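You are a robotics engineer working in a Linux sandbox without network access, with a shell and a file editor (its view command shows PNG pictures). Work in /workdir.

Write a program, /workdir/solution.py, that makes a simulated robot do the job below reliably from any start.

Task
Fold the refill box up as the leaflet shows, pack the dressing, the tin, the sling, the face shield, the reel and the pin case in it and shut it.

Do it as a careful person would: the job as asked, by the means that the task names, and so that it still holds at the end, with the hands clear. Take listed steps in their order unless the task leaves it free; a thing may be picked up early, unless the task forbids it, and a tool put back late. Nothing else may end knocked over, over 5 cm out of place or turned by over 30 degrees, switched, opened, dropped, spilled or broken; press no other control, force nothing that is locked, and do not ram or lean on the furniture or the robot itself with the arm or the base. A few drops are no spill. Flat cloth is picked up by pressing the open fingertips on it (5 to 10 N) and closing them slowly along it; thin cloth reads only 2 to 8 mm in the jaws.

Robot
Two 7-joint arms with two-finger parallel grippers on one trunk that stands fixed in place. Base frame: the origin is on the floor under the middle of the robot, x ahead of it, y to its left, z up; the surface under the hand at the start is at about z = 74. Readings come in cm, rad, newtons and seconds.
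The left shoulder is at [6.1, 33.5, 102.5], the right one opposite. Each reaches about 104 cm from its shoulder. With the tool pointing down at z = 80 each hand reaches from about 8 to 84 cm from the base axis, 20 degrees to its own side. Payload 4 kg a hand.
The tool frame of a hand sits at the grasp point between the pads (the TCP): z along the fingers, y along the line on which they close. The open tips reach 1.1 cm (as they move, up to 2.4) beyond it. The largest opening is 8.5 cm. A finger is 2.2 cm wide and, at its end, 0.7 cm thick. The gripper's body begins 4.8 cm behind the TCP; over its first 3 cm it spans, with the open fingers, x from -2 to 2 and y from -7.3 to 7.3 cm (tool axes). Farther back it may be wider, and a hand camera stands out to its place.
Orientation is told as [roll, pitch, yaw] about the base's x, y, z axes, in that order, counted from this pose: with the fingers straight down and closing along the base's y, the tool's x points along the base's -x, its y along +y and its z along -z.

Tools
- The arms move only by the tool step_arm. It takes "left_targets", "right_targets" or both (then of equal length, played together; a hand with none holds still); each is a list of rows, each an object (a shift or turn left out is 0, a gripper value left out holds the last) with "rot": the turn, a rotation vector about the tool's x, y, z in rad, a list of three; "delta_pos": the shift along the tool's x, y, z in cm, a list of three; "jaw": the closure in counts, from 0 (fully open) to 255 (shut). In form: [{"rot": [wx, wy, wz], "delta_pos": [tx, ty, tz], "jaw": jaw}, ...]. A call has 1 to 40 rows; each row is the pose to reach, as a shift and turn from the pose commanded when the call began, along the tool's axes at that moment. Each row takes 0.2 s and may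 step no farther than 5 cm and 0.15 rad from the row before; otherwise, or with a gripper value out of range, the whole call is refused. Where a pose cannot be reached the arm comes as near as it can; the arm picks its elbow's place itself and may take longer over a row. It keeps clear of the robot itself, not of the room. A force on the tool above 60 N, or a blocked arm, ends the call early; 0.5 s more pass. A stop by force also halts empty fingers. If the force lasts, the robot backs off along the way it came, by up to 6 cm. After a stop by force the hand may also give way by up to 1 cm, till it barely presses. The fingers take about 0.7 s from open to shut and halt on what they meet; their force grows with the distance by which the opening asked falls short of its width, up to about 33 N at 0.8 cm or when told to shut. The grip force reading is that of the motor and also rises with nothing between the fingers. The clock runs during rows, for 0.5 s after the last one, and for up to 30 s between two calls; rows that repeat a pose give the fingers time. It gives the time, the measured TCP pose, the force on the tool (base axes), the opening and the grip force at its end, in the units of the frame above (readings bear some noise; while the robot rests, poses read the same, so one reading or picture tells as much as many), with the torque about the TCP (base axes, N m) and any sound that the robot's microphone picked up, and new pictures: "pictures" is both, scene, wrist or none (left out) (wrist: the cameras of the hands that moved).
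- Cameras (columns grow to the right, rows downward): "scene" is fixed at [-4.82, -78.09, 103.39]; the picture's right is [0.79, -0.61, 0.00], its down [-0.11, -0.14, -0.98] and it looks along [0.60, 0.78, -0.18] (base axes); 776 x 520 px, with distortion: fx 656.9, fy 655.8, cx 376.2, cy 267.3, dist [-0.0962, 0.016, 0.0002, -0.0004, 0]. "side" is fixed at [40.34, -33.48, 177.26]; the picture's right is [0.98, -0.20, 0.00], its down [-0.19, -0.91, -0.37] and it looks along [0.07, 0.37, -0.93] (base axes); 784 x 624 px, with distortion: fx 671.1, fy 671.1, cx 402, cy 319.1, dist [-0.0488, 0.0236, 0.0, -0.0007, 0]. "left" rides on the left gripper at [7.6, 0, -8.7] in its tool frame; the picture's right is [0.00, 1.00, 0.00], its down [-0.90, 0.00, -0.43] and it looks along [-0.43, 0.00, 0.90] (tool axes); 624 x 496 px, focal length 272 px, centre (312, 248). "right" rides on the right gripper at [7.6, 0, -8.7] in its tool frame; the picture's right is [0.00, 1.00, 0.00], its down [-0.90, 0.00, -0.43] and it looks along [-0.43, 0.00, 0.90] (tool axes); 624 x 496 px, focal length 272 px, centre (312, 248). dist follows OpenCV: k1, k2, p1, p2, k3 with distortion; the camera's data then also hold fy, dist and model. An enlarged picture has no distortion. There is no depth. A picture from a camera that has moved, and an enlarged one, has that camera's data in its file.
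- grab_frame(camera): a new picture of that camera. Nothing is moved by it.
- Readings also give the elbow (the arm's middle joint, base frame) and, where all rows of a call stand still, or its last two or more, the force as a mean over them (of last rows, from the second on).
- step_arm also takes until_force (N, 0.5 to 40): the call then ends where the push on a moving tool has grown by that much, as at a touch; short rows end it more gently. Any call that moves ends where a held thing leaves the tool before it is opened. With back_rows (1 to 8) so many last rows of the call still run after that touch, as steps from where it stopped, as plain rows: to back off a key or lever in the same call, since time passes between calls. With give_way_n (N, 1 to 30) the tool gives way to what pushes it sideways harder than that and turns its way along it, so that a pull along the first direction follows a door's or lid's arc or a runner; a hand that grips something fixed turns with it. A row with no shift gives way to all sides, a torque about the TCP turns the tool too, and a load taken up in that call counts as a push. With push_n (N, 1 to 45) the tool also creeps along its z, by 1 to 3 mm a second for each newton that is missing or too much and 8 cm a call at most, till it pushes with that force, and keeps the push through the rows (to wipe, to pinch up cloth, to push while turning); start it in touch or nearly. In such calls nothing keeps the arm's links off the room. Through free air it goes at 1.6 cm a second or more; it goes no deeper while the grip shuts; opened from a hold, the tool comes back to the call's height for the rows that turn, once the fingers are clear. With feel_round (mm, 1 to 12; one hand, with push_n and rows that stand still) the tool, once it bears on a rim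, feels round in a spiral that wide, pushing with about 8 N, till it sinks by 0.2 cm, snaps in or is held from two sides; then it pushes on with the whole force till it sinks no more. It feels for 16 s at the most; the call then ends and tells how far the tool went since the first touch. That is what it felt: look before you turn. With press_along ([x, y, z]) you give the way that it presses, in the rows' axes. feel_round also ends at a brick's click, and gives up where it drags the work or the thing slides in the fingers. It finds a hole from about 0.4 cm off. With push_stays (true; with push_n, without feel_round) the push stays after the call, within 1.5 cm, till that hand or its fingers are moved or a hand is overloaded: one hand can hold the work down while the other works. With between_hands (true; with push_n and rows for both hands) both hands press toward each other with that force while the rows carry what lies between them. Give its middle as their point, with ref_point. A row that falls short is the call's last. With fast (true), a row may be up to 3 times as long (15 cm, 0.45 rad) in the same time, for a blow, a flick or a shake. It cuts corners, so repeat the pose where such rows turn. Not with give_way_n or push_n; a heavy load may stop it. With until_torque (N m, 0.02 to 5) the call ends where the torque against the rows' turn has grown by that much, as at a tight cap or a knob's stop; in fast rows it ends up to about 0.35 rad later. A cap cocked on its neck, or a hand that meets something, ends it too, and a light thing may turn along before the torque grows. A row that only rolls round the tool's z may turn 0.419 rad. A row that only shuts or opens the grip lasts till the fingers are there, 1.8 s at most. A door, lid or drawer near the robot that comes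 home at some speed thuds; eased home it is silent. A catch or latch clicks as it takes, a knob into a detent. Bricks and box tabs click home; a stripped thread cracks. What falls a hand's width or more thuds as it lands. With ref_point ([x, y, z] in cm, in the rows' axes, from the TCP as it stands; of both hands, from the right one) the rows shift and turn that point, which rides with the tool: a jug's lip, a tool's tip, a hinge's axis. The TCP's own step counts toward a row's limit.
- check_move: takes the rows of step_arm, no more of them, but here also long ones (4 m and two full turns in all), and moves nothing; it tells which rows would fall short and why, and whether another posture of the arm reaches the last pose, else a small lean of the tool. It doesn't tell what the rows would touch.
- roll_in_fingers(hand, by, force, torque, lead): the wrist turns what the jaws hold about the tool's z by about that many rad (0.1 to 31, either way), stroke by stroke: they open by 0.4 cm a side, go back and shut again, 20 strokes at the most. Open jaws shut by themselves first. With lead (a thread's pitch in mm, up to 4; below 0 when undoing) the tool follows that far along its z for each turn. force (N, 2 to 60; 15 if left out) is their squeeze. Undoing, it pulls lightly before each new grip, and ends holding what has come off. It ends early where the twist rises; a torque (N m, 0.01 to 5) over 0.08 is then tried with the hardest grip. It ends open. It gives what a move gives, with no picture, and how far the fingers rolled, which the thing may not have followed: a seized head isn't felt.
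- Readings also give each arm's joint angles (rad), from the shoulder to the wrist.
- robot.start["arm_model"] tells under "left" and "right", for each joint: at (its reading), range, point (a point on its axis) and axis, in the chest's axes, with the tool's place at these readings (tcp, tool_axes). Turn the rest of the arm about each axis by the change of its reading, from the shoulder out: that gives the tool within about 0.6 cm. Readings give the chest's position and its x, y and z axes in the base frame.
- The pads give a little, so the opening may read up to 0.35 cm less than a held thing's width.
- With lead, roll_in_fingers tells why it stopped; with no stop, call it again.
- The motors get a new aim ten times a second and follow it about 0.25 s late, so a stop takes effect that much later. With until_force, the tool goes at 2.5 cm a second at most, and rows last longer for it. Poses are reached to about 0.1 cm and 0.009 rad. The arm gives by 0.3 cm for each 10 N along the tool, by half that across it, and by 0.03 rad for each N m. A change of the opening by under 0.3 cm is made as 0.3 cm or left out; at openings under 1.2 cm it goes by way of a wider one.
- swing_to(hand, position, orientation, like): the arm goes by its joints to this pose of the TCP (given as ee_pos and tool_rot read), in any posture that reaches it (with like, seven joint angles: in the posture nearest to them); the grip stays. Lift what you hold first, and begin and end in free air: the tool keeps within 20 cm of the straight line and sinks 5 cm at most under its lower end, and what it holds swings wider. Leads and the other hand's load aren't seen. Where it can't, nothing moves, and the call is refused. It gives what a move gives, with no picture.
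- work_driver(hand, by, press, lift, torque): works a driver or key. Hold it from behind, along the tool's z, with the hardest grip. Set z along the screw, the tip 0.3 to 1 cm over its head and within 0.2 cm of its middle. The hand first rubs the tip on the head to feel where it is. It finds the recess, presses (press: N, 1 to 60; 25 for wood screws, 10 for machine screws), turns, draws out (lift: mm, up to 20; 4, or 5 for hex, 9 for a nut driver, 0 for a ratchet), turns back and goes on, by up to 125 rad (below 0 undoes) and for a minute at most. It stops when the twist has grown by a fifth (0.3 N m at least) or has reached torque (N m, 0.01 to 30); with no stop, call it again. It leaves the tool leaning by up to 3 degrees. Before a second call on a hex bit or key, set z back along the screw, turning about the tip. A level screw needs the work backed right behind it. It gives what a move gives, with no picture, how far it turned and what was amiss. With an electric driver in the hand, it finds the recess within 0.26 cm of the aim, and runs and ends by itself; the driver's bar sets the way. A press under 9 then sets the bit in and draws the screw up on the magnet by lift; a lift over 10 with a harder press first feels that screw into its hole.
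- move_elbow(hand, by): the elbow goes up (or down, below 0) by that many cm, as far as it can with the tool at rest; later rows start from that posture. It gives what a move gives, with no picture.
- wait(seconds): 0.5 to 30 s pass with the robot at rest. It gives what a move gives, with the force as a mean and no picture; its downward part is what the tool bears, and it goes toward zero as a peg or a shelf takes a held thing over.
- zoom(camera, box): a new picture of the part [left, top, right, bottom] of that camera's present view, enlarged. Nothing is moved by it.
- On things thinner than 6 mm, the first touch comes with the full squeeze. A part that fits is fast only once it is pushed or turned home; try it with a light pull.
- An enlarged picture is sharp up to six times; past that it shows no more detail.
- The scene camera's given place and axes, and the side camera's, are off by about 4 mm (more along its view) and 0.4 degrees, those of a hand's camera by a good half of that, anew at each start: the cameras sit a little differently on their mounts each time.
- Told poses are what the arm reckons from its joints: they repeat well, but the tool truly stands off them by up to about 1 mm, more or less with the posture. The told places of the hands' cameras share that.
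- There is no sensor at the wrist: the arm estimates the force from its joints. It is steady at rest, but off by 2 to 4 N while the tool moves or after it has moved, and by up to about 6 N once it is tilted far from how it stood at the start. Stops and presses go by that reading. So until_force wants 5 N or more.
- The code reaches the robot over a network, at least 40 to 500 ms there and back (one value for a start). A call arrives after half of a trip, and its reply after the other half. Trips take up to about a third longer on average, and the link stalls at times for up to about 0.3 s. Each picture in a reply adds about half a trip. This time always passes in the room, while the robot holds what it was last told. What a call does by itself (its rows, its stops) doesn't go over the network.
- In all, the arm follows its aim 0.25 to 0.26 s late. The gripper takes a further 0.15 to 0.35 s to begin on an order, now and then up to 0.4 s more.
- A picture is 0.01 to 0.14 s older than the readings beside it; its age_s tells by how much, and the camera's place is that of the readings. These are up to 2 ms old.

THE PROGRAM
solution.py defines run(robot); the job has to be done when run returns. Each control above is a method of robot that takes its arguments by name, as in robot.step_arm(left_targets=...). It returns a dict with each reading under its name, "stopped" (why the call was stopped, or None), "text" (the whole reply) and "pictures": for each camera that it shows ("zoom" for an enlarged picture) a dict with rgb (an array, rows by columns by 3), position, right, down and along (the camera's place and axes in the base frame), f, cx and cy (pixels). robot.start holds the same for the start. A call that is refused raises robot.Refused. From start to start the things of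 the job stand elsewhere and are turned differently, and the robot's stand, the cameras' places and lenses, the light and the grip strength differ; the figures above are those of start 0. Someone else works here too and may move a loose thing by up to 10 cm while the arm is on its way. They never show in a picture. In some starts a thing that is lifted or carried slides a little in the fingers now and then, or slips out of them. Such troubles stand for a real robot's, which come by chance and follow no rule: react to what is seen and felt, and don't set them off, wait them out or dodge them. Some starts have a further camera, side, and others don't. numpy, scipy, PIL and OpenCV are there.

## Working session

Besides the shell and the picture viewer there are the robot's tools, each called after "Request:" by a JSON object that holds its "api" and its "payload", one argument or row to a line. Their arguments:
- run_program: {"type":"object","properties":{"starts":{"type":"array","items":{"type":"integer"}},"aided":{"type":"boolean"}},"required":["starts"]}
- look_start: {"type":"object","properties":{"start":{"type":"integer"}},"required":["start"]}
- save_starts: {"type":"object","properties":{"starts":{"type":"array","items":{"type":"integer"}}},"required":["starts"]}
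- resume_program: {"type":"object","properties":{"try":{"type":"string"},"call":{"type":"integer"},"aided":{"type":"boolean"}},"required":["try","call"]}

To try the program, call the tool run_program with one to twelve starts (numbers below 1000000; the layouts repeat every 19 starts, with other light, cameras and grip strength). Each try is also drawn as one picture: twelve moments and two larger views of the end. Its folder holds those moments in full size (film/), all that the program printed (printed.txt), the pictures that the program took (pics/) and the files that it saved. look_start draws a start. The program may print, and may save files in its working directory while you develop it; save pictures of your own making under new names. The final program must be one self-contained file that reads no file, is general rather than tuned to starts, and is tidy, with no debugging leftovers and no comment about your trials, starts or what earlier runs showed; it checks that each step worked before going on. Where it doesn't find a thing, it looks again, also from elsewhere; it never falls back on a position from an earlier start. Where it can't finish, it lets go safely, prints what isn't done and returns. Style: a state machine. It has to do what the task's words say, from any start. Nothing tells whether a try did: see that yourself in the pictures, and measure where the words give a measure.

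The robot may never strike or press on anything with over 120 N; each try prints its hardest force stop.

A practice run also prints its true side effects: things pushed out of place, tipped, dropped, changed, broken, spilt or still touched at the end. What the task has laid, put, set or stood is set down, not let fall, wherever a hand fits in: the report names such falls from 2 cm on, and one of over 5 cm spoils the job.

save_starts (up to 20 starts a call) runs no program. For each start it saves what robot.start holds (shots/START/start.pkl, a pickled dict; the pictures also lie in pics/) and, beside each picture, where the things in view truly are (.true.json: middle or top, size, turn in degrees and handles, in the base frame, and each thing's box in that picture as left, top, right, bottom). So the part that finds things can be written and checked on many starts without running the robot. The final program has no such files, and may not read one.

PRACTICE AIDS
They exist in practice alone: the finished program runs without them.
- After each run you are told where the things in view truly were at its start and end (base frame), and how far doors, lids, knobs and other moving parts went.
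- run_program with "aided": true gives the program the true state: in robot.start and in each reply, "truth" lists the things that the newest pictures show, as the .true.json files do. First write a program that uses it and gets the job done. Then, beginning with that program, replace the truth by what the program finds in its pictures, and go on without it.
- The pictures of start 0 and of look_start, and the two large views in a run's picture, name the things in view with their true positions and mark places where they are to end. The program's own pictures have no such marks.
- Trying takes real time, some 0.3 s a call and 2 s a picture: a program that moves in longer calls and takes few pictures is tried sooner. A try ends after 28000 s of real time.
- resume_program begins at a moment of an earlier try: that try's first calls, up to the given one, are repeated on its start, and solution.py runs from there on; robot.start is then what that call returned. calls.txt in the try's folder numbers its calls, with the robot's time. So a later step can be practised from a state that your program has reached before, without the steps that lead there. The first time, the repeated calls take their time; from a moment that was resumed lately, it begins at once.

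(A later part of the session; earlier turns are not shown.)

Request:
{"api": "run_program", "payload": {
  "starts": [0,1,3,5,6,8,14,15,16,17,18,2],
  "aided": true
}}

```text
start 0: the program ran to its end; ended at 6 s after 5 calls; force stops 0; side effects: none; picture: runs/042_start0/film.png
truly, at the start (base frame, cm): refill box middle [48.3, 12.1, 74.1], turned -80.0 degrees; dressing middle [43.2, -13.2, 75.3], turned 68.0 degrees; refill box inside top [48.4, 12.1, 74.3], turned -80.0 degrees; tin middle [39.4, -21.8, 75.3], turned 61.0 degrees; sling middle [51.1, -16.7, 75.4], turned 71.0 degrees; face shield middle [58.9, -20.1, 75.3], turned 63.0 degrees; reel middle [47.3, -25.3, 75.2], turned 64.0 degrees; pin case middle [55.1, -28.7, 75.2], turned 67.0 degrees; refill box back wall middle [58.2, 13.8, 74.1], turned to -0.0 degrees (shut 90.0, open 0.0); refill box right side middle [50.6, -0.9, 74.1], turned to 0.0 degrees (shut 90.0, open 0.0); refill box right back ear middle [60.5, 0.9, 74.1], turned to 0.0 degrees (shut 90.0, open 0.0); refill box front wall middle [38.3, 10.3, 74.1], turned to -0.0 degrees (shut 90.0, open 0.0); refill box lid middle [67.7, 15.5, 74.1], turned to 0.0 degrees (shut 90.0, open 0.0); refill box left side middle [46.0, 25.0, 74.1], turned to 0.0 degrees (shut 90.0, open 0.0); refill box left back ear middle [55.9, 26.7, 74.1], turned to 0.0 degrees (shut 90.0, open 0.0); refill box wall top middle [35.5, 9.8, 74.1], turned to -0.0 degrees (shut 90.0, open 0.0)
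truly, at the end (base frame, cm): refill box middle [48.3, 12.1, 74.1], turned -80.0 degrees; dressing middle [43.2, -13.2, 75.3], turned 68.0 degrees; refill box inside top [48.4, 12.1, 74.3], turned -80.0 degrees; tin middle [39.4, -21.8, 75.3], turned 61.0 degrees; sling middle [51.1, -16.7, 75.4], turned 71.0 degrees; face shield middle [58.9, -20.1, 75.3], turned 63.0 degrees; reel middle [47.3, -25.3, 75.2], turned 64.0 degrees; pin case middle [55.1, -28.7, 75.2], turned 67.0 degrees; refill tray middle [49.2, -21.0, 74.6], turned 66.0 degrees; refill box left front ear middle [35.9, 23.2, 74.1], turned to -0.0 degrees (shut 90.0, open 0.0); refill box wall top middle [35.5, 9.8, 74.1], turned to -0.0 degrees (shut 90.0, open 0.0); refill box front wall middle [38.3, 10.3, 74.1], turned to -0.0 degrees (shut 90.0, open 0.0); refill box inner wall middle [32.9, 9.3, 74.1], turned to -0.0 degrees (shut 90.0, open 0.0); refill box left side middle [46.0, 25.0, 74.1], turned to 0.0 degrees (shut 90.0, open 0.0); refill box right front ear middle [40.5, -2.6, 74.1], turned to -0.0 degrees (shut 90.0, open 0.0); refill box right side middle [50.6, -0.9, 74.1], turned to 0.0 degrees (shut 90.0, open 0.0)
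truly, parts that move: refill box back wall turns from 90 (shut) to 0 (open) degrees: -0 at the start, -0 to -0 on the way, -0 at the end; refill box right side turns from 90 (shut) to 0 (open) degrees: 0 at the start, 0 to 0 on the way, 0 at the end; refill box right back ear turns from 90 (shut) to 0 (open) degrees: 0 at the start, 0 to 0 on the way, 0 at the end; refill box front wall turns from 90 (shut) to 0 (open) degrees: -0 at the start, -0 to -0 on the way, -0 at the end; refill box lid turns from 90 (shut) to 0 (open) degrees: 0 at the start, 0 to 0 on the way, 0 at the end; refill box left side turns from 90 (shut) to 0 (open) degrees: 0 at the start, 0 to 0 on the way, 0 at the end; refill box left back ear turns from 90 (shut) to 0 (open) degrees: 0 at the start, 0 to 0 on the way, 0 at the end; refill box wall top turns from 90 (shut) to 0 (open) degrees: -0 at the start, -0 to -0 on the way, -0 at the end

start 1: the program ran to its end; ended at 8 s after 5 calls; force stops 0; side effects: none; picture: runs/042_start1/film.png
truly, at the start (base frame, cm): refill box middle [38.1, 17.8, 74.1], turned -86.0 degrees; dressing middle [53.8, -25.0, 75.3], turned -60.0 degrees; refill box inside top [38.3, 17.8, 74.3], turned -86.0 degrees; tin middle [49.4, -16.8, 75.3], turned -67.0 degrees; sling middle [46.2, -29.1, 75.4], turned -57.0 degrees; face shield middle [38.7, -33.2, 75.3], turned -65.0 degrees; reel middle [41.8, -20.8, 75.2], turned -64.0 degrees; pin case middle [34.2, -24.9, 75.2], turned -61.0 degrees; refill box right lid wing middle [58.9, 7.0, 74.1], turned to 0.0 degrees (shut 90.0, open 0.0); refill box right back ear middle [49.0, 5.4, 74.1], turned to 0.0 degrees (shut 90.0, open 0.0); refill box lid middle [57.8, 19.1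, 74.1], turned to 0.0 degrees (shut 90.0, open 0.0); refill box back wall middle [48.2, 18.5, 74.1], turned to -0.0 degrees (shut 90.0, open 0.0); refill box right side middle [38.9, 4.7, 74.1], turned to 0.0 degrees (shut 90.0, open 0.0); refill box lid flap middle [67.0, 19.6, 74.1], turned to 0.0 degrees (shut 90.0, open 0.0); refill tray middle [44.0, -25.0, 74.6], turned -62.0 degrees; refill box left lid wing middle [57.4, 31.1, 74.1], turned to 0.0 degrees (shut 90.0, open 0.0)
truly, at the end (base frame, cm): refill box middle [38.1, 17.8, 74.1], turned -86.0 degrees; dressing middle [53.8, -25.0, 75.3], turned -60.0 degrees; refill box inside top [38.3, 17.8, 74.3], turned -86.0 degrees; tin middle [49.4, -16.8, 75.3], turned -67.0 degrees; sling middle [46.2, -29.1, 75.4], turned -57.0 degrees; face shield middle [38.7, -33.2, 75.3], turned -65.0 degrees; reel middle [41.8, -20.8, 75.2], turned -64.0 degrees; pin case middle [34.2, -24.9, 75.2], turned -61.0 degrees; refill tray middle [44.0, -25.0, 74.6], turned -62.0 degrees; refill box front wall middle [28.0, 17.2, 74.1], turned to -0.0 degrees (shut 90.0, open 0.0); refill box wall top middle [25.2, 17.0, 74.1], turned to -0.0 degrees (shut 90.0, open 0.0); refill box left side middle [37.3, 30.9, 74.1], turned to 0.0 degrees (shut 90.0, open 0.0); refill box inner wall middle [22.5, 16.9, 74.1], turned to -0.0 degrees (shut 90.0, open 0.0); refill box left front ear middle [27.1, 30.3, 74.1], turned to -0.0 degrees (shut 90.0, open 0.0); refill box back wall middle [48.2, 18.5, 74.1], turned to -0.0 degrees (shut 90.0, open 0.0); refill box right side middle [38.9, 4.7, 74.1], turned to 0.0 degrees (shut 90.0, open 0.0)
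truly, parts that move: refill box right lid wing turns from 90 (shut) to 0 (open) degrees: 0 at the start, 0 to 0 on the way, 0 at the end; refill box right back ear turns from 90 (shut) to 0 (open) degrees: 0 at the start, 0 to 0 on the way, 0 at the end; refill box lid turns from 90 (shut) to 0 (open) degrees: 0 at the start, 0 to 0 on the way, 0 at the end; refill box back wall turns from 90 (shut) to 0 (open) degrees: -0 at the start, -0 to -0 on the way, -0 at the end; refill box right side turns from 90 (shut) to 0 (open) degrees: 0 at the start, 0 to 0 on the way, 0 at the end; refill box lid flap turns from 90 (shut) to 0 (open) degrees: 0 at the start, 0 to 0 on the way, 0 at the end; refill box left lid wing turns from 90 (shut) to 0 (open) degrees: 0 at the start, 0 to 0 on the way, 0 at the end; refill box left back ear turns from 90 (shut) to 0 (open) degrees: 0 at the start, 0 to 0 on the way, 0 at the end

start 3: the program ran to its end; ended at 8 s after 5 calls; force stops 0; side effects: none; picture: runs/042_start3/film.png
truly, at the start (base frame, cm): refill box middle [36.8, 24.6, 74.1], turned 0.0 degrees; dressing middle [38.8, -25.9, 75.3], turned 143.0 degrees; refill box inside top [36.8, 24.8, 74.3], turned 0.0 degrees; tin middle [46.1, -31.8, 75.3], turned 136.0 degrees; sling middle [44.2, -19.2, 75.4], turned 146.0 degrees; face shield middle [49.6, -12.5, 75.3], turned 138.0 degrees; reel middle [51.5, -25.1, 75.2], turned 139.0 degrees; pin case middle [56.9, -18.4, 75.2], turned 142.0 degrees; refill tray middle [47.9, -22.2, 74.6], turned 141.0 degrees; refill box right front ear middle [50.0, 14.5, 74.1], turned to -0.0 degrees (shut 90.0, open 0.0); refill box wall top middle [36.9, 11.7, 74.1], turned to -0.0 degrees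 (shut 90.0, open 0.0); refill box front wall middle [36.9, 14.5, 74.1], turned to -0.0 degrees (shut 90.0, open 0.0); refill box inner wall middle [37.0, 9.0, 74.1], turned to -0.0 degrees (shut 90.0, open 0.0); refill box right side middle [50.0, 24.7, 74.1], turned to 0.0 degrees (shut 90.0, open 0.0); refill box left front ear middle [23.8, 14.3, 74.1], turned to -0.0 degrees (shut 90.0, open 0.0); refill box right back ear middle [49.9, 34.8, 74.1], turned to 0.0 degrees (shut 90.0, open 0.0)
truly, at the end (base frame, cm): refill box middle [36.8, 24.6, 74.1], turned 0.0 degrees; dressing middle [38.8, -25.9, 75.3], turned 143.0 degrees; refill box inside top [36.8, 24.8, 74.3], turned 0.0 degrees; tin middle [46.1, -31.8, 75.3], turned 136.0 degrees; sling middle [44.2, -19.2, 75.4], turned 146.0 degrees; face shield middle [49.6, -12.5, 75.3], turned 138.0 degrees; reel middle [51.5, -25.1, 75.2], turned 139.0 degrees; pin case middle [56.9, -18.4, 75.2], turned 142.0 degrees; refill tray middle [47.9, -22.2, 74.6], turned 141.0 degrees; refill box front wall middle [36.9, 14.5, 74.1], turned to -0.0 degrees (shut 90.0, open 0.0); refill box wall top middle [36.9, 11.7, 74.1], turned to -0.0 degrees (shut 90.0, open 0.0); refill box left side middle [23.7, 24.5, 74.1], turned to 0.0 degrees (shut 90.0, open 0.0); refill box inner wall middle [37.0, 9.0, 74.1], turned to -0.0 degrees (shut 90.0, open 0.0); refill box left front ear middle [23.8, 14.3, 74.1], turned to -0.0 degrees (shut 90.0, open 0.0); refill box back wall middle [36.8, 34.7, 74.1], turned to -0.0 degrees (shut 90.0, open 0.0); refill box right side middle [50.0, 24.7, 74.1], turned to 0.0 degrees (shut 90.0, open 0.0)
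truly, parts that move: refill box right front ear turns from 90 (shut) to 0 (open) degrees: -0 at the start, -0 to -0 on the way, -0 at the end; refill box wall top turns from 90 (shut) to 0 (open) degrees: -0 at the start, -0 to -0 on the way, -0 at the end; refill box front wall turns from 90 (shut) to 0 (open) degrees: -0 at the start, -0 to -0 on the way, -0 at the end; refill box inner wall turns from 90 (shut) to 0 (open) degrees: -0 at the start, -0 to -0 on the way, -0 at the end; refill box right side turns from 90 (shut) to 0 (open) degrees: 0 at the start, 0 to 0 on the way, 0 at the end; refill box left front ear turns from 90 (shut) to 0 (open) degrees: -0 at the start, -0 to -0 on the way, -0 at the end; refill box right back ear turns from 90 (shut) to 0 (open) degrees: 0 at the start, 0 to 0 on the way, 0 at the end; refill box left side turns from 90 (shut) to 0 (open) degrees: 0 at the start, 0 to 0 on the way, 0 at the end

start 5: the program ran to its end; ended at 6 s after 5 calls; force stops 0; side effects: none; picture: runs/042_start5/film.png
truly, at the start (base frame, cm): refill box middle [46.8, 22.5, 74.1], turned -16.0 degrees; dressing middle [50.6, -3.7, 75.3], turned -14.0 degrees; refill box inside top [46.8, 22.7, 74.3], turned -16.0 degrees; tin middle [41.5, -1.1, 75.3], turned -21.0 degrees; sling middle [48.3, -12.0, 75.4], turned -11.0 degrees; face shield middle [45.9, -20.2, 75.3], turned -19.0 degrees; reel middle [39.2, -9.4, 75.2], turned -18.0 degrees; pin case middle [36.9, -17.7, 75.2], turned -15.0 degrees; refill box right side middle [59.4, 19.0, 74.1], turned to 0.0 degrees (shut 90.0, open 0.0); refill box front wall middle [44.0, 12.8, 74.1], turned to -0.0 degrees (shut 90.0, open 0.0); refill box right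 front ear middle [56.6, 9.1, 74.1], turned to -0.0 degrees (shut 90.0, open 0.0); refill box wall top middle [43.3, 10.1, 74.1], turned to -0.0 degrees (shut 90.0, open 0.0); refill tray middle [43.7, -10.7, 74.6], turned -16.0 degrees; refill box back wall middle [49.5, 32.3, 74.1], turned to -0.0 degrees (shut 90.0, open 0.0); refill box inner wall middle [42.5, 7.4, 74.1], turned to -0.0 degrees (shut 90.0, open 0.0); refill box right back ear middle [62.1, 28.7, 74.1], turned to 0.0 degrees (shut 90.0, open 0.0)
truly, at the end (base frame, cm): refill box middle [46.8, 22.5, 74.1], turned -16.0 degrees; dressing middle [50.6, -3.7, 75.3], turned -14.0 degrees; refill box inside top [46.8, 22.7, 74.3], turned -16.0 degrees; tin middle [41.5, -1.1, 75.3], turned -21.0 degrees; sling middle [48.3, -12.0, 75.4], turned -11.0 degrees; face shield middle [45.9, -20.2, 75.3], turned -19.0 degrees; reel middle [39.2, -9.4, 75.2], turned -18.0 degrees; pin case middle [36.9, -17.7, 75.2], turned -15.0 degrees; refill tray middle [43.7, -10.7, 74.6], turned -16.0 degrees; refill box left front ear middle [31.4, 16.2, 74.1], turned to -0.0 degrees (shut 90.0, open 0.0); refill box left side middle [34.1, 26.1, 74.1], turned to 0.0 degrees (shut 90.0, open 0.0); refill box front wall middle [44.0, 12.8, 74.1], turned to -0.0 degrees (shut 90.0, open 0.0); refill box wall top middle [43.3, 10.1, 74.1], turned to -0.0 degrees (shut 90.0, open 0.0); refill box inner wall middle [42.5, 7.4, 74.1], turned to -0.0 degrees (shut 90.0, open 0.0); refill box left back ear middle [36.9, 35.7, 74.1], turned to 0.0 degrees (shut 90.0, open 0.0); refill box back wall middle [49.5, 32.3, 74.1], turned to -0.0 degrees (shut 90.0, open 0.0)
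truly, parts that move: refill box right side turns from 90 (shut) to 0 (open) degrees: 0 at the start, 0 to 0 on the way, 0 at the end; refill box front wall turns from 90 (shut) to 0 (open) degrees: -0 at the start, -0 to -0 on the way, -0 at the end; refill box right front ear turns from 90 (shut) to 0 (open) degrees: -0 at the start, -0 to -0 on the way, -0 at the end; refill box wall top turns from 90 (shut) to 0 (open) degrees: -0 at the start, -0 to -0 on the way, -0 at the end; refill box back wall turns from 90 (shut) to 0 (open) degrees: -0 at the start, -0 to -0 on the way, -0 at the end; refill box inner wall turns from 90 (shut) to 0 (open) degrees: -0 at the start, -0 to -0 on the way, -0 at the end; refill box right back ear turns from 90 (shut) to 0 (open) degrees: 0 at the start, 0 to 0 on the way, 0 at the end; refill box left front ear turns from 90 (shut) to 0 (open) degrees: -0 at the start, -0 to -0 on the way, -0 at the end

start 6: the program ran to its end; ended at 7 s after 5 calls; force stops 0; side effects: none; picture: runs/042_start6/film.png
truly, at the start (base frame, cm): refill box middle [59.9, 40.0, 74.1], turned 1.0 degrees; dressing middle [43.3, -9.2, 75.3], turned 142.0 degrees; refill box inside top [59.9, 40.2, 74.3], turned 1.0 degrees; tin middle [50.4, -15.2, 75.3], turned 135.0 degrees; sling middle [48.8, -2.6, 75.4], turned 145.0 degrees; face shield middle [54.3, 4.0, 75.3], turned 137.0 degrees; reel middle [56.0, -8.7, 75.2], turned 138.0 degrees; pin case middle [61.5, -2.1, 75.2], turned 141.0 degrees; refill tray middle [52.4, -5.6, 74.6], turned 140.0 degrees; refill box left front ear middle [47.1, 29.5, 74.1], turned to -0.0 degrees (shut 90.0, open 0.0); refill box inner wall middle [60.3, 24.4, 74.1],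 turned to -0.0 degrees (shut 90.0, open 0.0); refill box wall top middle [60.2, 27.1, 74.1], turned to -0.0 degrees (shut 90.0, open 0.0); refill box front wall middle [60.2, 29.9, 74.1], turned to -0.0 degrees (shut 90.0, open 0.0); refill box left side middle [46.8, 39.8, 74.1], turned to 0.0 degrees (shut 90.0, open 0.0)
truly, at the end (base frame, cm): refill box middle [59.9, 40.0, 74.1], turned 1.0 degrees; dressing middle [43.3, -9.2, 75.3], turned 142.0 degrees; refill box inside top [59.9, 40.2, 74.3], turned 1.0 degrees; tin middle [50.4, -15.2, 75.3], turned 135.0 degrees; sling middle [48.8, -2.6, 75.4], turned 145.0 degrees; face shield middle [54.3, 4.0, 75.3], turned 137.0 degrees; reel middle [56.0, -8.7, 75.2], turned 138.0 degrees; pin case middle [61.5, -2.1, 75.2], turned 141.0 degrees; refill tray middle [52.4, -5.6, 74.6], turned 140.0 degrees; refill box left front ear middle [47.1, 29.5, 74.1], turned to -0.0 degrees (shut 90.0, open 0.0); refill box left side middle [46.8, 39.8, 74.1], turned to 0.0 degrees (shut 90.0, open 0.0); refill box inner wall middle [60.3, 24.4, 74.1], turned to -0.0 degrees (shut 90.0, open 0.0); refill box wall top middle [60.2, 27.1, 74.1], turned to -0.0 degrees (shut 90.0, open 0.0); refill box front wall middle [60.2, 29.9, 74.1], turned to -0.0 degrees (shut 90.0, open 0.0)
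truly, parts that move: refill box left front ear turns from 90 (shut) to 0 (open) degrees: -0 at the start, -0 to -0 on the way, -0 at the end; refill box inner wall turns from 90 (shut) to 0 (open) degrees: -0 at the start, -0 to -0 on the way, -0 at the end; refill box wall top turns from 90 (shut) to 0 (open) degrees: -0 at the start, -0 to -0 on the way, -0 at the end; refill box front wall turns from 90 (shut) to 0 (open) degrees: -0 at the start, -0 to -0 on the way, -0 at the end; refill box left side turns from 90 (shut) to 0 (open) degrees: 0 at the start, 0 to 0 on the way, 0 at the end; refill box right front ear turns from 90 (shut) to 0 (open) degrees: -0 at the start, -0 to -0 on the way, -0 at the end; refill box right side turns from 90 (shut) to 0 (open) degrees: 0 at the start, 0 to 0 on the way, 0 at the end

start 8: the program ran to its end; ended at 6 s after 5 calls; force stops 0; side effects: none; picture: runs/042_start8/film.png
truly, at the start (base frame, cm): refill box middle [65.3, 18.0, 74.1], turned -20.0 degrees; dressing middle [74.8, -18.3, 75.3], turned -61.0 degrees; refill box inside top [65.3, 18.2, 74.3], turned -20.0 degrees; tin middle [70.5, -9.9, 75.3], turned -68.0 degrees; sling middle [67.1, -22.2, 75.4], turned -58.0 degrees; face shield middle [59.5, -26.1, 75.3], turned -66.0 degrees; reel middle [62.9, -13.8, 75.2], turned -65.0 degrees; pin case middle [55.2, -17.7, 75.2], turned -62.0 degrees; refill box left side middle [53.0, 22.5, 74.1], turned to 0.0 degrees (shut 90.0, open 0.0); refill box left front ear middle [49.4, 12.9, 74.1], turned to -0.0 degrees (shut 90.0, open 0.0); refill box front wall middle [61.8, 8.5, 74.1], turned to -0.0 degrees (shut 90.0, open 0.0); refill box left back ear middle [56.5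, 32.0, 74.1], turned to 0.0 degrees (shut 90.0, open 0.0); refill box wall top middle [60.8, 5.9, 74.1], turned to -0.0 degrees (shut 90.0, open 0.0); refill box inner wall middle [59.9, 3.3, 74.1], turned to -0.0 degrees (shut 90.0, open 0.0); refill box back wall middle [68.8, 27.5, 74.1], turned to -0.0 degrees (shut 90.0, open 0.0); refill box left lid wing middle [60.9, 41.0, 74.1], turned to 0.0 degrees (shut 90.0, open 0.0)
truly, at the end (base frame, cm): refill box middle [65.3, 18.0, 74.1], turned -20.0 degrees; dressing middle [74.8, -18.3, 75.3], turned -61.0 degrees; refill box inside top [65.3, 18.2, 74.3], turned -20.0 degrees; tin middle [70.5, -9.9, 75.3], turned -68.0 degrees; sling middle [67.1, -22.2, 75.4], turned -58.0 degrees; face shield middle [59.5, -26.1, 75.3], turned -66.0 degrees; reel middle [62.9, -13.8, 75.2], turned -65.0 degrees; pin case middle [55.2, -17.7, 75.2], turned -62.0 degrees; refill tray middle [65.0, -18.0, 74.6], turned -63.0 degrees; refill box left front ear middle [49.4, 12.9, 74.1], turned to -0.0 degrees (shut 90.0, open 0.0); refill box left side middle [53.0, 22.5, 74.1], turned to 0.0 degrees (shut 90.0, open 0.0); refill box left back ear middle [56.5, 32.0, 74.1], turned to 0.0 degrees (shut 90.0, open 0.0); refill box inner wall middle [59.9, 3.3, 74.1], turned to -0.0 degrees (shut 90.0, open 0.0)
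truly, parts that move: refill box left side turns from 90 (shut) to 0 (open) degrees: 0 at the start, 0 to 0 on the way, 0 at the end; refill box left front ear turns from 90 (shut) to 0 (open) degrees: -0 at the start, -0 to -0 on the way, -0 at the end; refill box front wall turns from 90 (shut) to 0 (open) degrees: -0 at the start, -0 to -0 on the way, -0 at the end; refill box left back ear turns from 90 (shut) to 0 (open) degrees: 0 at the start, 0 to 0 on the way, 0 at the end; refill box wall top turns from 90 (shut) to 0 (open) degrees: -0 at the start, -0 to -0 on the way, -0 at the end; refill box inner wall turns from 90 (shut) to 0 (open) degrees: -0 at the start, -0 to -0 on the way, -0 at the end; refill box back wall turns from 90 (shut) to 0 (open) degrees: -0 at the start, -0 to -0 on the way, -0 at the end; refill box left lid wing turns from 90 (shut) to 0 (open) degrees: 0 at the start, 0 to 0 on the way, 0 at the end

start 14: the program ran to its end; ended at 6 s after 5 calls; force stops 0; side effects: none; picture: runs/042_start14/film.png
truly, at the start (base frame, cm): refill box middle [38.9, 20.6, 74.1], turned -64.0 degrees; dressing middle [33.2, -24.5, 75.3], turned -173.0 degrees; refill box inside top [39.0, 20.6, 74.3], turned -64.0 degrees; tin middle [42.6, -23.7, 75.3], turned -180.0 degrees; sling middle [32.4, -15.9, 75.4], turned -170.0 degrees; face shield middle [31.7, -7.4, 75.3], turned -178.0 degrees; reel middle [41.8, -15.1, 75.2], turned -177.0 degrees; pin case middle [41.0, -6.5, 75.2], turned -174.0 degrees; refill box right back ear middle [53.7, 13.3, 74.1], turned to 0.0 degrees (shut 90.0, open 0.0); refill box right side middle [44.7, 8.8, 74.1], turned to 0.0 degrees (shut 90.0, open 0.0); refill box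 right lid wing middle [62.2, 18.6, 74.1], turned to 0.0 degrees (shut 90.0, open 0.0); refill box back wall middle [47.9, 25.0, 74.1], turned to -0.0 degrees (shut 90.0, open 0.0); refill box lid middle [56.5, 29.3, 74.1], turned to 0.0 degrees (shut 90.0, open 0.0); refill box right front ear middle [35.5, 4.3, 74.1], turned to -0.0 degrees (shut 90.0, open 0.0); refill box front wall middle [29.8, 16.1, 74.1], turned to -0.0 degrees (shut 90.0, open 0.0); refill box lid flap middle [64.7, 33.4, 74.1], turned to 0.0 degrees (shut 90.0, open 0.0)
truly, at the end (base frame, cm): refill box middle [38.9, 20.6, 74.1], turned -64.0 degrees; dressing middle [33.2, -24.5, 75.3], turned -173.0 degrees; refill box inside top [39.0, 20.6, 74.3], turned -64.0 degrees; tin middle [42.6, -23.7, 75.3], turned -180.0 degrees; sling middle [32.4, -15.9, 75.4], turned -170.0 degrees; face shield middle [31.7, -7.4, 75.3], turned -178.0 degrees; reel middle [41.8, -15.1, 75.2], turned -177.0 degrees; pin case middle [41.0, -6.5, 75.2], turned -174.0 degrees; refill tray middle [37.1, -15.5, 74.6], turned -175.0 degrees; refill box front wall middle [29.8, 16.1, 74.1], turned to -0.0 degrees (shut 90.0, open 0.0); refill box wall top middle [27.3, 14.8, 74.1], turned to -0.0 degrees (shut 90.0, open 0.0); refill box inner wall middle [24.8, 13.6, 74.1], turned to -0.0 degrees (shut 90.0, open 0.0); refill box left side middle [33.0, 32.3, 74.1], turned to 0.0 degrees (shut 90.0, open 0.0); refill box left front ear middle [23.9, 27.7, 74.1], turned to -0.0 degrees (shut 90.0, open 0.0); refill box back wall middle [47.9, 25.0, 74.1], turned to -0.0 degrees (shut 90.0, open 0.0); refill box right side middle [44.7, 8.8, 74.1], turned to 0.0 degrees (shut 90.0, open 0.0)
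truly, parts that move: refill box right back ear turns from 90 (shut) to 0 (open) degrees: 0 at the start, 0 to 0 on the way, 0 at the end; refill box right side turns from 90 (shut) to 0 (open) degrees: 0 at the start, 0 to 0 on the way, 0 at the end; refill box right lid wing turns from 90 (shut) to 0 (open) degrees: 0 at the start, 0 to 0 on the way, 0 at the end; refill box back wall turns from 90 (shut) to 0 (open) degrees: -0 at the start, -0 to -0 on the way, -0 at the end; refill box lid turns from 90 (shut) to 0 (open) degrees: 0 at the start, 0 to 0 on the way, 0 at the end; refill box right front ear turns from 90 (shut) to 0 (open) degrees: -0 at the start, -0 to -0 on the way, -0 at the end; refill box front wall turns from 90 (shut) to 0 (open) degrees: -0 at the start, -0 to -0 on the way, -0 at the end; refill box lid flap turns from 90 (shut) to 0 (open) degrees: 0 at the start, 0 to 0 on the way, 0 at the end

start 15: the program ran to its end; ended at 8 s after 5 calls; force stops 0; side effects: none; picture: runs/042_start15/film.png
truly, at the start (base frame, cm): refill box middle [41.7, 33.5, 74.1], turned -110.0 degrees; dressing middle [37.2, -8.2, 75.3], turned 115.0 degrees; refill box inside top [41.8, 33.4, 74.3], turned -110.0 degrees; tin middle [40.8, -16.9, 75.3], turned 108.0 degrees; sling middle [45.1, -4.9, 75.4], turned 118.0 degrees; face shield middle [53.0, -1.6, 75.3], turned 110.0 degrees; reel middle [48.7, -13.6, 75.2], turned 111.0 degrees; pin case middle [56.7, -10.3, 75.2], turned 114.0 degrees; refill box back wall middle [51.2, 30.0, 74.1], turned to -0.0 degrees (shut 90.0, open 0.0); refill box right back ear middle [46.6, 17.7, 74.1], turned to 0.0 degrees (shut 90.0, open 0.0); refill box right lid wing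 middle [56.3, 15.2, 74.1], turned to 0.0 degrees (shut 90.0, open 0.0); refill box lid middle [60.2, 26.7, 74.1], turned to 0.0 degrees (shut 90.0, open 0.0); refill box right side middle [37.1, 21.2, 74.1], turned to 0.0 degrees (shut 90.0, open 0.0); refill box left back ear middle [55.6, 42.3, 74.1], turned to 0.0 degrees (shut 90.0, open 0.0); refill tray middle [46.9, -9.3, 74.6], turned 113.0 degrees; refill box lid flap middle [68.8, 23.5, 74.1], turned to 0.0 degrees (shut 90.0, open 0.0)
truly, at the end (base frame, cm): refill box middle [41.7, 33.5, 74.1], turned -110.0 degrees; dressing middle [37.2, -8.2, 75.3], turned 115.0 degrees; refill box inside top [41.8, 33.4, 74.3], turned -110.0 degrees; tin middle [40.8, -16.9, 75.3], turned 108.0 degrees; sling middle [45.1, -4.9, 75.4], turned 118.0 degrees; face shield middle [53.0, -1.6, 75.3], turned 110.0 degrees; reel middle [48.7, -13.6, 75.2], turned 111.0 degrees; pin case middle [56.7, -10.3, 75.2], turned 114.0 degrees; refill tray middle [46.9, -9.3, 74.6], turned 113.0 degrees; refill box right side middle [37.1, 21.2, 74.1], turned to 0.0 degrees (shut 90.0, open 0.0); refill box right front ear middle [27.5, 24.7, 74.1], turned to -0.0 degrees (shut 90.0, open 0.0); refill box right back ear middle [46.6, 17.7, 74.1], turned to 0.0 degrees (shut 90.0, open 0.0); refill box front wall middle [32.2, 37.0, 74.1], turned to -0.0 degrees (shut 90.0, open 0.0); refill box wall top middle [29.5, 37.9, 74.1], turned to -0.0 degrees (shut 90.0, open 0.0); refill box back wall middle [51.2, 30.0, 74.1], turned to -0.0 degrees (shut 90.0, open 0.0); refill box inner wall middle [27.0, 38.9, 74.1], turned to -0.0 degrees (shut 90.0, open 0.0)
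truly, parts that move: refill box back wall turns from 90 (shut) to 0 (open) degrees: -0 at the start, -0 to -0 on the way, -0 at the end; refill box right back ear turns from 90 (shut) to 0 (open) degrees: 0 at the start, 0 to 0 on the way, 0 at the end; refill box right lid wing turns from 90 (shut) to 0 (open) degrees: 0 at the start, 0 to 0 on the way, 0 at the end; refill box lid turns from 90 (shut) to 0 (open) degrees: 0 at the start, 0 to 0 on the way, 0 at the end; refill box right side turns from 90 (shut) to 0 (open) degrees: 0 at the start, 0 to 0 on the way, 0 at the end; refill box left back ear turns from 90 (shut) to 0 (open) degrees: 0 at the start, 0 to 0 on the way, 0 at the end; refill box lid flap turns from 90 (shut) to 0 (open) degrees: 0 at the start, 0 to 0 on the way, 0 at the end; refill box front wall turns from 90 (shut) to 0 (open) degrees: -0 at the start, -0 to -0 on the way, -0 at the end

start 16: the program ran to its end; ended at 12 s after 5 calls; force stops 0; side effects: none; picture: runs/042_start16/film.png
truly, at the start (base frame, cm): refill box middle [38.5, 29.7, 74.1], turned -69.0 degrees; dressing middle [42.6, 0.5, 75.3], turned 97.0 degrees; refill box inside top [38.6, 29.7, 74.3], turned -69.0 degrees; tin middle [43.5, -8.9, 75.3], turned 90.0 degrees; sling middle [51.2, 1.3, 75.4], turned 100.0 degrees; face shield middle [59.7, 2.0, 75.3], turned 92.0 degrees; reel middle [52.0, -8.1, 75.2], turned 93.0 degrees; pin case middle [60.6, -7.3, 75.2], turned 96.0 degrees; refill box back wall middle [47.9, 33.3, 74.1], turned to -0.0 degrees (shut 90.0, open 0.0); refill box lid middle [56.9, 36.7, 74.1], turned to 0.0 degrees (shut 90.0, open 0.0); refill box left lid wing middle [52.9, 48.1, 74.1], turned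 to 0.0 degrees (shut 90.0, open 0.0); refill box left back ear middle [43.2, 45.5, 74.1], turned to 0.0 degrees (shut 90.0, open 0.0); refill box right lid wing middle [61.5, 25.5, 74.1], turned to 0.0 degrees (shut 90.0, open 0.0); refill box right back ear middle [52.6, 21.0, 74.1], turned to 0.0 degrees (shut 90.0, open 0.0); refill box lid flap middle [65.5, 40.0, 74.1], turned to 0.0 degrees (shut 90.0, open 0.0); refill tray middle [51.6, -3.4, 74.6], turned 95.0 degrees
truly, at the end (base frame, cm): refill box middle [38.5, 29.7, 74.1], turned -69.0 degrees; dressing middle [42.6, 0.5, 75.3], turned 97.0 degrees; refill box inside top [38.6, 29.7, 74.3], turned -69.0 degrees; tin middle [43.5, -8.9, 75.3], turned 90.0 degrees; sling middle [51.2, 1.3, 75.4], turned 100.0 degrees; face shield middle [59.7, 2.0, 75.3], turned 92.0 degrees; reel middle [52.0, -8.1, 75.2], turned 93.0 degrees; pin case middle [60.6, -7.3, 75.2], turned 96.0 degrees; refill box right front ear middle [33.6, 13.8, 74.1], turned to -0.0 degrees (shut 90.0, open 0.0); refill box front wall middle [29.0, 26.1, 74.1], turned to -0.0 degrees (shut 90.0, open 0.0); refill box wall top middle [26.4, 25.1, 74.1], turned to -0.0 degrees (shut 90.0, open 0.0); refill box right side middle [43.2, 17.4, 74.1], turned to 0.0 degrees (shut 90.0, open 0.0); refill box inner wall middle [23.9, 24.1, 74.1], turned to -0.0 degrees (shut 90.0, open 0.0); refill tray middle [51.6, -3.4, 74.6], turned 95.0 degrees; refill box right back ear middle [52.6, 21.0, 74.1], turned to 0.0 degrees (shut 90.0, open 0.0); refill box back wall middle [47.9, 33.3, 74.1], turned to -0.0 degrees (shut 90.0, open 0.0)
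truly, parts that move: refill box back wall turns from 90 (shut) to 0 (open) degrees: -0 at the start, -0 to -0 on the way, -0 at the end; refill box lid turns from 90 (shut) to 0 (open) degrees: 0 at the start, 0 to 0 on the way, 0 at the end; refill box left lid wing turns from 90 (shut) to 0 (open) degrees: 0 at the start, 0 to 0 on the way, 0 at the end; refill box left back ear turns from 90 (shut) to 0 (open) degrees: 0 at the start, 0 to 0 on the way, 0 at the end; refill box right lid wing turns from 90 (shut) to 0 (open) degrees: 0 at the start, 0 to 0 on the way, 0 at the end; refill box right back ear turns from 90 (shut) to 0 (open) degrees: 0 at the start, 0 to 0 on the way, 0 at the end; refill box lid flap turns from 90 (shut) to 0 (open) degrees: 0 at the start, 0 to 0 on the way, 0 at the end; refill box left side turns from 90 (shut) to 0 (open) degrees: 0 at the start, 0 to 0 on the way, 0 at the end

start 17: the program ran to its end; ended at 6 s after 5 calls; force stops 0; side effects: none; picture: runs/042_start17/film.png
truly, at the start (base frame, cm): refill box middle [57.1, 13.4, 74.1], turned -54.0 degrees; dressing middle [47.6, -35.2, 75.3], turned 172.0 degrees; refill box inside top [57.3, 13.5, 74.3], turned -54.0 degrees; tin middle [56.9, -36.8, 75.3], turned 165.0 degrees; sling middle [49.1, -26.7, 75.4], turned 175.0 degrees; face shield middle [50.6, -18.2, 75.3], turned 167.0 degrees; reel middle [58.4, -28.3, 75.2], turned 168.0 degrees; pin case middle [59.9, -19.9, 75.2], turned 171.0 degrees; refill box wall top middle [46.6, 5.9, 74.1], turned to -0.0 degrees (shut 90.0, open 0.0); refill box inner wall middle [44.4, 4.3, 74.1], turned to -0.0 degrees (shut 90.0, open 0.0); refill box front wall middle [48.9, 7.5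, 74.1], turned to -0.0 degrees (shut 90.0, open 0.0); refill tray middle [53.7, -27.5, 74.6], turned 170.0 degrees; refill box left front ear middle [41.2, 18.1, 74.1], turned to -0.0 degrees (shut 90.0, open 0.0); refill box right front ear middle [56.4, -3.3, 74.1], turned to -0.0 degrees (shut 90.0, open 0.0); refill box left side middle [49.5, 24.0, 74.1], turned to 0.0 degrees (shut 90.0, open 0.0); refill box right side middle [64.7, 2.7, 74.1], turned to 0.0 degrees (shut 90.0, open 0.0)
truly, at the end (base frame, cm): refill box middle [57.1, 13.4, 74.1], turned -54.0 degrees; dressing middle [47.6, -35.2, 75.3], turned 172.0 degrees; refill box inside top [57.3, 13.5, 74.3], turned -54.0 degrees; tin middle [56.9, -36.8, 75.3], turned 165.0 degrees; sling middle [49.1, -26.7, 75.4], turned 175.0 degrees; face shield middle [50.6, -18.2, 75.3], turned 167.0 degrees; reel middle [58.4, -28.3, 75.2], turned 168.0 degrees; pin case middle [59.9, -19.9, 75.2], turned 171.0 degrees; refill tray middle [53.7, -27.5, 74.6], turned 170.0 degrees; refill box left front ear middle [41.2, 18.1, 74.1], turned to -0.0 degrees (shut 90.0, open 0.0); refill box left side middle [49.5, 24.0, 74.1], turned to 0.0 degrees (shut 90.0, open 0.0); refill box inner wall middle [44.4, 4.3, 74.1], turned to -0.0 degrees (shut 90.0, open 0.0); refill box right front ear middle [56.4, -3.3, 74.1], turned to -0.0 degrees (shut 90.0, open 0.0); refill box wall top middle [46.6, 5.9, 74.1], turned to -0.0 degrees (shut 90.0, open 0.0); refill box front wall middle [48.9, 7.5, 74.1], turned to -0.0 degrees (shut 90.0, open 0.0); refill box left back ear middle [57.7, 29.9, 74.1], turned to 0.0 degrees (shut 90.0, open 0.0)
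truly, parts that move: refill box wall top turns from 90 (shut) to 0 (open) degrees: -0 at the start, -0 to -0 on the way, -0 at the end; refill box inner wall turns from 90 (shut) to 0 (open) degrees: -0 at the start, -0 to -0 on the way, -0 at the end; refill box front wall turns from 90 (shut) to 0 (open) degrees: -0 at the start, -0 to -0 on the way, -0 at the end; refill box left front ear turns from 90 (shut) to 0 (open) degrees: -0 at the start, -0 to -0 on the way, -0 at the end; refill box right front ear turns from 90 (shut) to 0 (open) degrees: -0 at the start, -0 to -0 on the way, -0 at the end; refill box left side turns from 90 (shut) to 0 (open) degrees: 0 at the start, 0 to 0 on the way, 0 at the end; refill box right side turns from 90 (shut) to 0 (open) degrees: 0 at the start, 0 to 0 on the way, 0 at the end; refill box back wall turns from 90 (shut) to 0 (open) degrees: -0 at the start, -0 to -0 on the way, -0 at the end

start 18: the program ran to its end; ended at 9 s after 5 calls; force stops 0; side effects: none; picture: runs/042_start18/film.png
truly, at the start (base frame, cm): refill box middle [48.2, 36.1, 74.1], turned -36.0 degrees; dressing middle [62.7, -6.4, 75.3], turned -98.0 degrees; refill box inside top [48.3, 36.2, 74.3], turned -36.0 degrees; tin middle [64.4, 2.9, 75.3], turned -105.0 degrees; sling middle [54.2, -4.9, 75.4], turned -95.0 degrees; face shield middle [45.8, -3.3, 75.3], turned -103.0 degrees; reel middle [55.9, 4.4, 75.2], turned -102.0 degrees; pin case middle [47.4, 5.9, 75.2], turned -99.0 degrees; refill tray middle [55.1, -0.2, 74.6], turned -100.0 degrees; refill box front wall middle [42.3, 27.9, 74.1], turned to -0.0 degrees (shut 90.0, open 0.0); refill box wall top middle [40.6, 25.6, 74.1], turned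 to -0.0 degrees (shut 90.0, open 0.0); refill box right side middle [58.8, 28.3, 74.1], turned to 0.0 degrees (shut 90.0, open 0.0); refill box right front ear middle [52.8, 20.1, 74.1], turned to -0.0 degrees (shut 90.0, open 0.0); refill box inner wall middle [39.0, 23.4, 74.1], turned to -0.0 degrees (shut 90.0, open 0.0); refill box back wall middle [54.2, 44.2, 74.1], turned to -0.0 degrees (shut 90.0, open 0.0); refill box left side middle [37.6, 43.8, 74.1], turned to 0.0 degrees (shut 90.0, open 0.0)
truly, at the end (base frame, cm): refill box middle [48.2, 36.1, 74.1], turned -36.0 degrees; dressing middle [62.7, -6.4, 75.3], turned -98.0 degrees; refill box inside top [48.3, 36.2, 74.3], turned -36.0 degrees; tin middle [64.4, 2.9, 75.3], turned -105.0 degrees; sling middle [54.2, -4.9, 75.4], turned -95.0 degrees; face shield middle [45.8, -3.3, 75.3], turned -103.0 degrees; reel middle [55.9, 4.4, 75.2], turned -102.0 degrees; pin case middle [47.4, 5.9, 75.2], turned -99.0 degrees; refill box inner wall middle [39.0, 23.4, 74.1], turned to -0.0 degrees (shut 90.0, open 0.0); refill box wall top middle [40.6, 25.6, 74.1], turned to -0.0 degrees (shut 90.0, open 0.0); refill box front wall middle [42.3, 27.9, 74.1], turned to -0.0 degrees (shut 90.0, open 0.0); refill box left front ear middle [31.6, 35.5, 74.1], turned to -0.0 degrees (shut 90.0, open 0.0); refill box right front ear middle [52.8, 20.1, 74.1], turned to -0.0 degrees (shut 90.0, open 0.0); refill tray middle [55.1, -0.2, 74.6], turned -100.0 degrees; refill box left side middle [37.6, 43.8, 74.1], turned to 0.0 degrees (shut 90.0, open 0.0); refill box right side middle [58.8, 28.3, 74.1], turned to 0.0 degrees (shut 90.0, open 0.0)
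truly, parts that move: refill box front wall turns from 90 (shut) to 0 (open) degrees: -0 at the start, -0 to -0 on the way, -0 at the end; refill box wall top turns from 90 (shut) to 0 (open) degrees: -0 at the start, -0 to -0 on the way, -0 at the end; refill box right side turns from 90 (shut) to 0 (open) degrees: 0 at the start, 0 to 0 on the way, 0 at the end; refill box right front ear turns from 90 (shut) to 0 (open) degrees: -0 at the start, -0 to -0 on the way, -0 at the end; refill box inner wall turns from 90 (shut) to 0 (open) degrees: -0 at the start, -0 to -0 on the way, -0 at the end; refill box back wall turns from 90 (shut) to 0 (open) degrees: -0 at the start, -0 to -0 on the way, -0 at the end; refill box left side turns from 90 (shut) to 0 (open) degrees: 0 at the start, 0 to 0 on the way, 0 at the end; refill box right back ear turns from 90 (shut) to 0 (open) degrees: 0 at the start, 0 to 0 on the way, 0 at the end

start 2: the program ran to its end; ended at 8 s after 5 calls; force stops 0; side effects: none; picture: runs/042_start2/film.png
truly, at the start (base frame, cm): refill box middle [49.1, 21.9, 74.1], turned 6.0 degrees; dressing middle [61.6, -15.4, 75.3], turned -74.0 degrees; refill box inside top [49.1, 22.1, 74.3], turned 6.0 degrees; tin middle [59.3, -6.3, 75.3], turned -81.0 degrees; sling middle [53.2, -17.5, 75.4], turned -71.0 degrees; face shield middle [44.9, -19.5, 75.3], turned -79.0 degrees; reel middle [51.0, -8.4, 75.2], turned -78.0 degrees; pin case middle [42.6, -10.4, 75.2], turned -75.0 degrees; refill box front wall middle [50.2, 11.8, 74.1], turned to -0.0 degrees (shut 90.0, open 0.0); refill box left front ear middle [37.2, 10.3, 74.1], turned to -0.0 degrees (shut 90.0, open 0.0); refill box wall top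 middle [50.5, 9.1, 74.1], turned to -0.0 degrees (shut 90.0, open 0.0); refill box left side middle [36.1, 20.5, 74.1], turned to 0.0 degrees (shut 90.0, open 0.0); refill box inner wall middle [50.8, 6.4, 74.1], turned to -0.0 degrees (shut 90.0, open 0.0); refill tray middle [52.1, -12.9, 74.6], turned -76.0 degrees; refill box back wall middle [48.0, 32.0, 74.1], turned to -0.0 degrees (shut 90.0, open 0.0); refill box left back ear middle [35.0, 30.5, 74.1], turned to 0.0 degrees (shut 90.0, open 0.0)
truly, at the end (base frame, cm): refill box middle [49.1, 21.9, 74.1], turned 6.0 degrees; dressing middle [61.6, -15.4, 75.3], turned -74.0 degrees; refill box inside top [49.1, 22.1, 74.3], turned 6.0 degrees; tin middle [59.3, -6.3, 75.3], turned -81.0 degrees; sling middle [53.2, -17.5, 75.4], turned -71.0 degrees; face shield middle [44.9, -19.5, 75.3], turned -79.0 degrees; reel middle [51.0, -8.4, 75.2], turned -78.0 degrees; pin case middle [42.6, -10.4, 75.2], turned -75.0 degrees; refill tray middle [52.1, -12.9, 74.6], turned -76.0 degrees; refill box left side middle [36.1, 20.5, 74.1], turned to 0.0 degrees (shut 90.0, open 0.0); refill box left front ear middle [37.2, 10.3, 74.1], turned to -0.0 degrees (shut 90.0, open 0.0); refill box left back ear middle [35.0, 30.5, 74.1], turned to 0.0 degrees (shut 90.0, open 0.0); refill box front wall middle [50.2, 11.8, 74.1], turned to -0.0 degrees (shut 90.0, open 0.0); refill box back wall middle [48.0, 32.0, 74.1], turned to -0.0 degrees (shut 90.0, open 0.0); refill box wall top middle [50.5, 9.1, 74.1], turned to -0.0 degrees (shut 90.0, open 0.0); refill box left lid wing middle [35.0, 40.5, 74.1], turned to 0.0 degrees (shut 90.0, open 0.0)
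truly, parts that move: refill box front wall turns from 90 (shut) to 0 (open) degrees: -0 at the start, -0 to -0 on the way, -0 at the end; refill box left front ear turns from 90 (shut) to 0 (open) degrees: -0 at the start, -0 to -0 on the way, -0 at the end; refill box wall top turns from 90 (shut) to 0 (open) degrees: -0 at the start, -0 to -0 on the way, -0 at the end; refill box left side turns from 90 (shut) to 0 (open) degrees: 0 at the start, 0 to 0 on the way, 0 at the end; refill box inner wall turns from 90 (shut) to 0 (open) degrees: -0 at the start, -0 to -0 on the way, -0 at the end; refill box back wall turns from 90 (shut) to 0 (open) degrees: -0 at the start, -0 to -0 on the way, -0 at the end; refill box left back ear turns from 90 (shut) to 0 (open) degrees: 0 at the start, 0 to 0 on the way, 0 at the end; refill box right side turns from 90 (shut) to 0 (open) degrees: 0 at the start, 0 to 0 on the way, 0 at the end
```

```bash
cd /workdir; for d in $(ls -d runs/* | tail -12); do echo $d; grep -v follow $d/log.txt | grep -v travel | cut -c1-220; done
```

```text
runs/042_start0
[5] LOOK [ 48.28  12.13 -79.88] err [-0.02  0.03  0.12] 1.00 1728
{'left': [array([-0.14, -0.19,  0.25,  0.04]), array([-0.19, -0.22,  0.29,  0.07])], 'right': []}
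runs/042_start1
[5] LOOK [ 38.15  17.85 -86.38] err [ 0.05  0.05 -0.38] 1.00 1677
{'left': [array([-0.21, -0.02, -0.17, -0.06]), array([-0.27, -0.05, -0.14, -0.12])], 'right': []}
runs/042_start14
[5] LOOK [ 38.7   20.68 -63.5 ] err [-0.2   0.08  0.5 ] 0.98 1726
{'left': [array([-0.06, -0.22,  0.53, -0.13])], 'right': []}
runs/042_start15
[5] LOOK [  41.7    33.35 -110.25] err [ 0.   -0.15 -0.25] 0.99 1721
{'left': [array([0.07, 0.07, 0.02, 0.04])], 'right': []}
runs/042_start16
[5] LOOK [ 38.4   29.55 -69.  ] err [-0.1  -0.15  0.  ] 0.98 1695
{'left': [array([-0.14, -0.13,  0.13,  0.45])], 'right': []}
runs/042_start17
[5] LOOK [ 57.25  13.25 -54.44] err [ 0.15 -0.15 -0.44] 0.98 1793
{'left': [array([ 0.02,  0.1 ,  0.03, -0.28]), array([ 0.02, -0.01, -0.  , -0.15])], 'right': []}
runs/042_start18
[5] LOOK [ 48.25  36.2  -35.75] err [0.05 0.1  0.25] 0.99 1578
{'left': [], 'right': []}
runs/042_start2
[5] LOOK [49.03 21.95  6.38] err [-0.07  0.05  0.38] 0.99 1765
{'left': [array([-0.2 ,  0.  , -0.19, -0.11]), array([-0.21, -0.06, -0.17, -0.08])], 'right': []}
runs/042_start3
[5] LOOK [36.95 24.48  0.38] err [ 0.15 -0.12  0.38] 1.00 1784
{'left': [array([-0.21,  0.02, -0.15,  0.1 ]), array([-0.22, -0.02, -0.19,  0.18])], 'right': []}
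runs/042_start5
[5] LOOK [ 46.9  22.5 -15.5] err [0.1 0.  0.5] 0.99 1789
{'left': [array([-0.05, -0.14,  0.17, -0.48])], 'right': []}
runs/042_start6
[5] LOOK [60.   39.78  1.5 ] err [ 0.1  -0.22  0.5 ] 0.99 1552
{'left': [array([-0.06,  0.15, -0.31, -0.09])], 'right': []}
runs/042_start8
[5] LOOK [ 65.23  17.83 -20.19] err [-0.07 -0.17 -0.19] 1.00 1496
{'left': [array([-0.05,  0.17,  0.45,  0.17]), array([-0.04,  0.13,  0.44,  0.18])], 'right': []}
```

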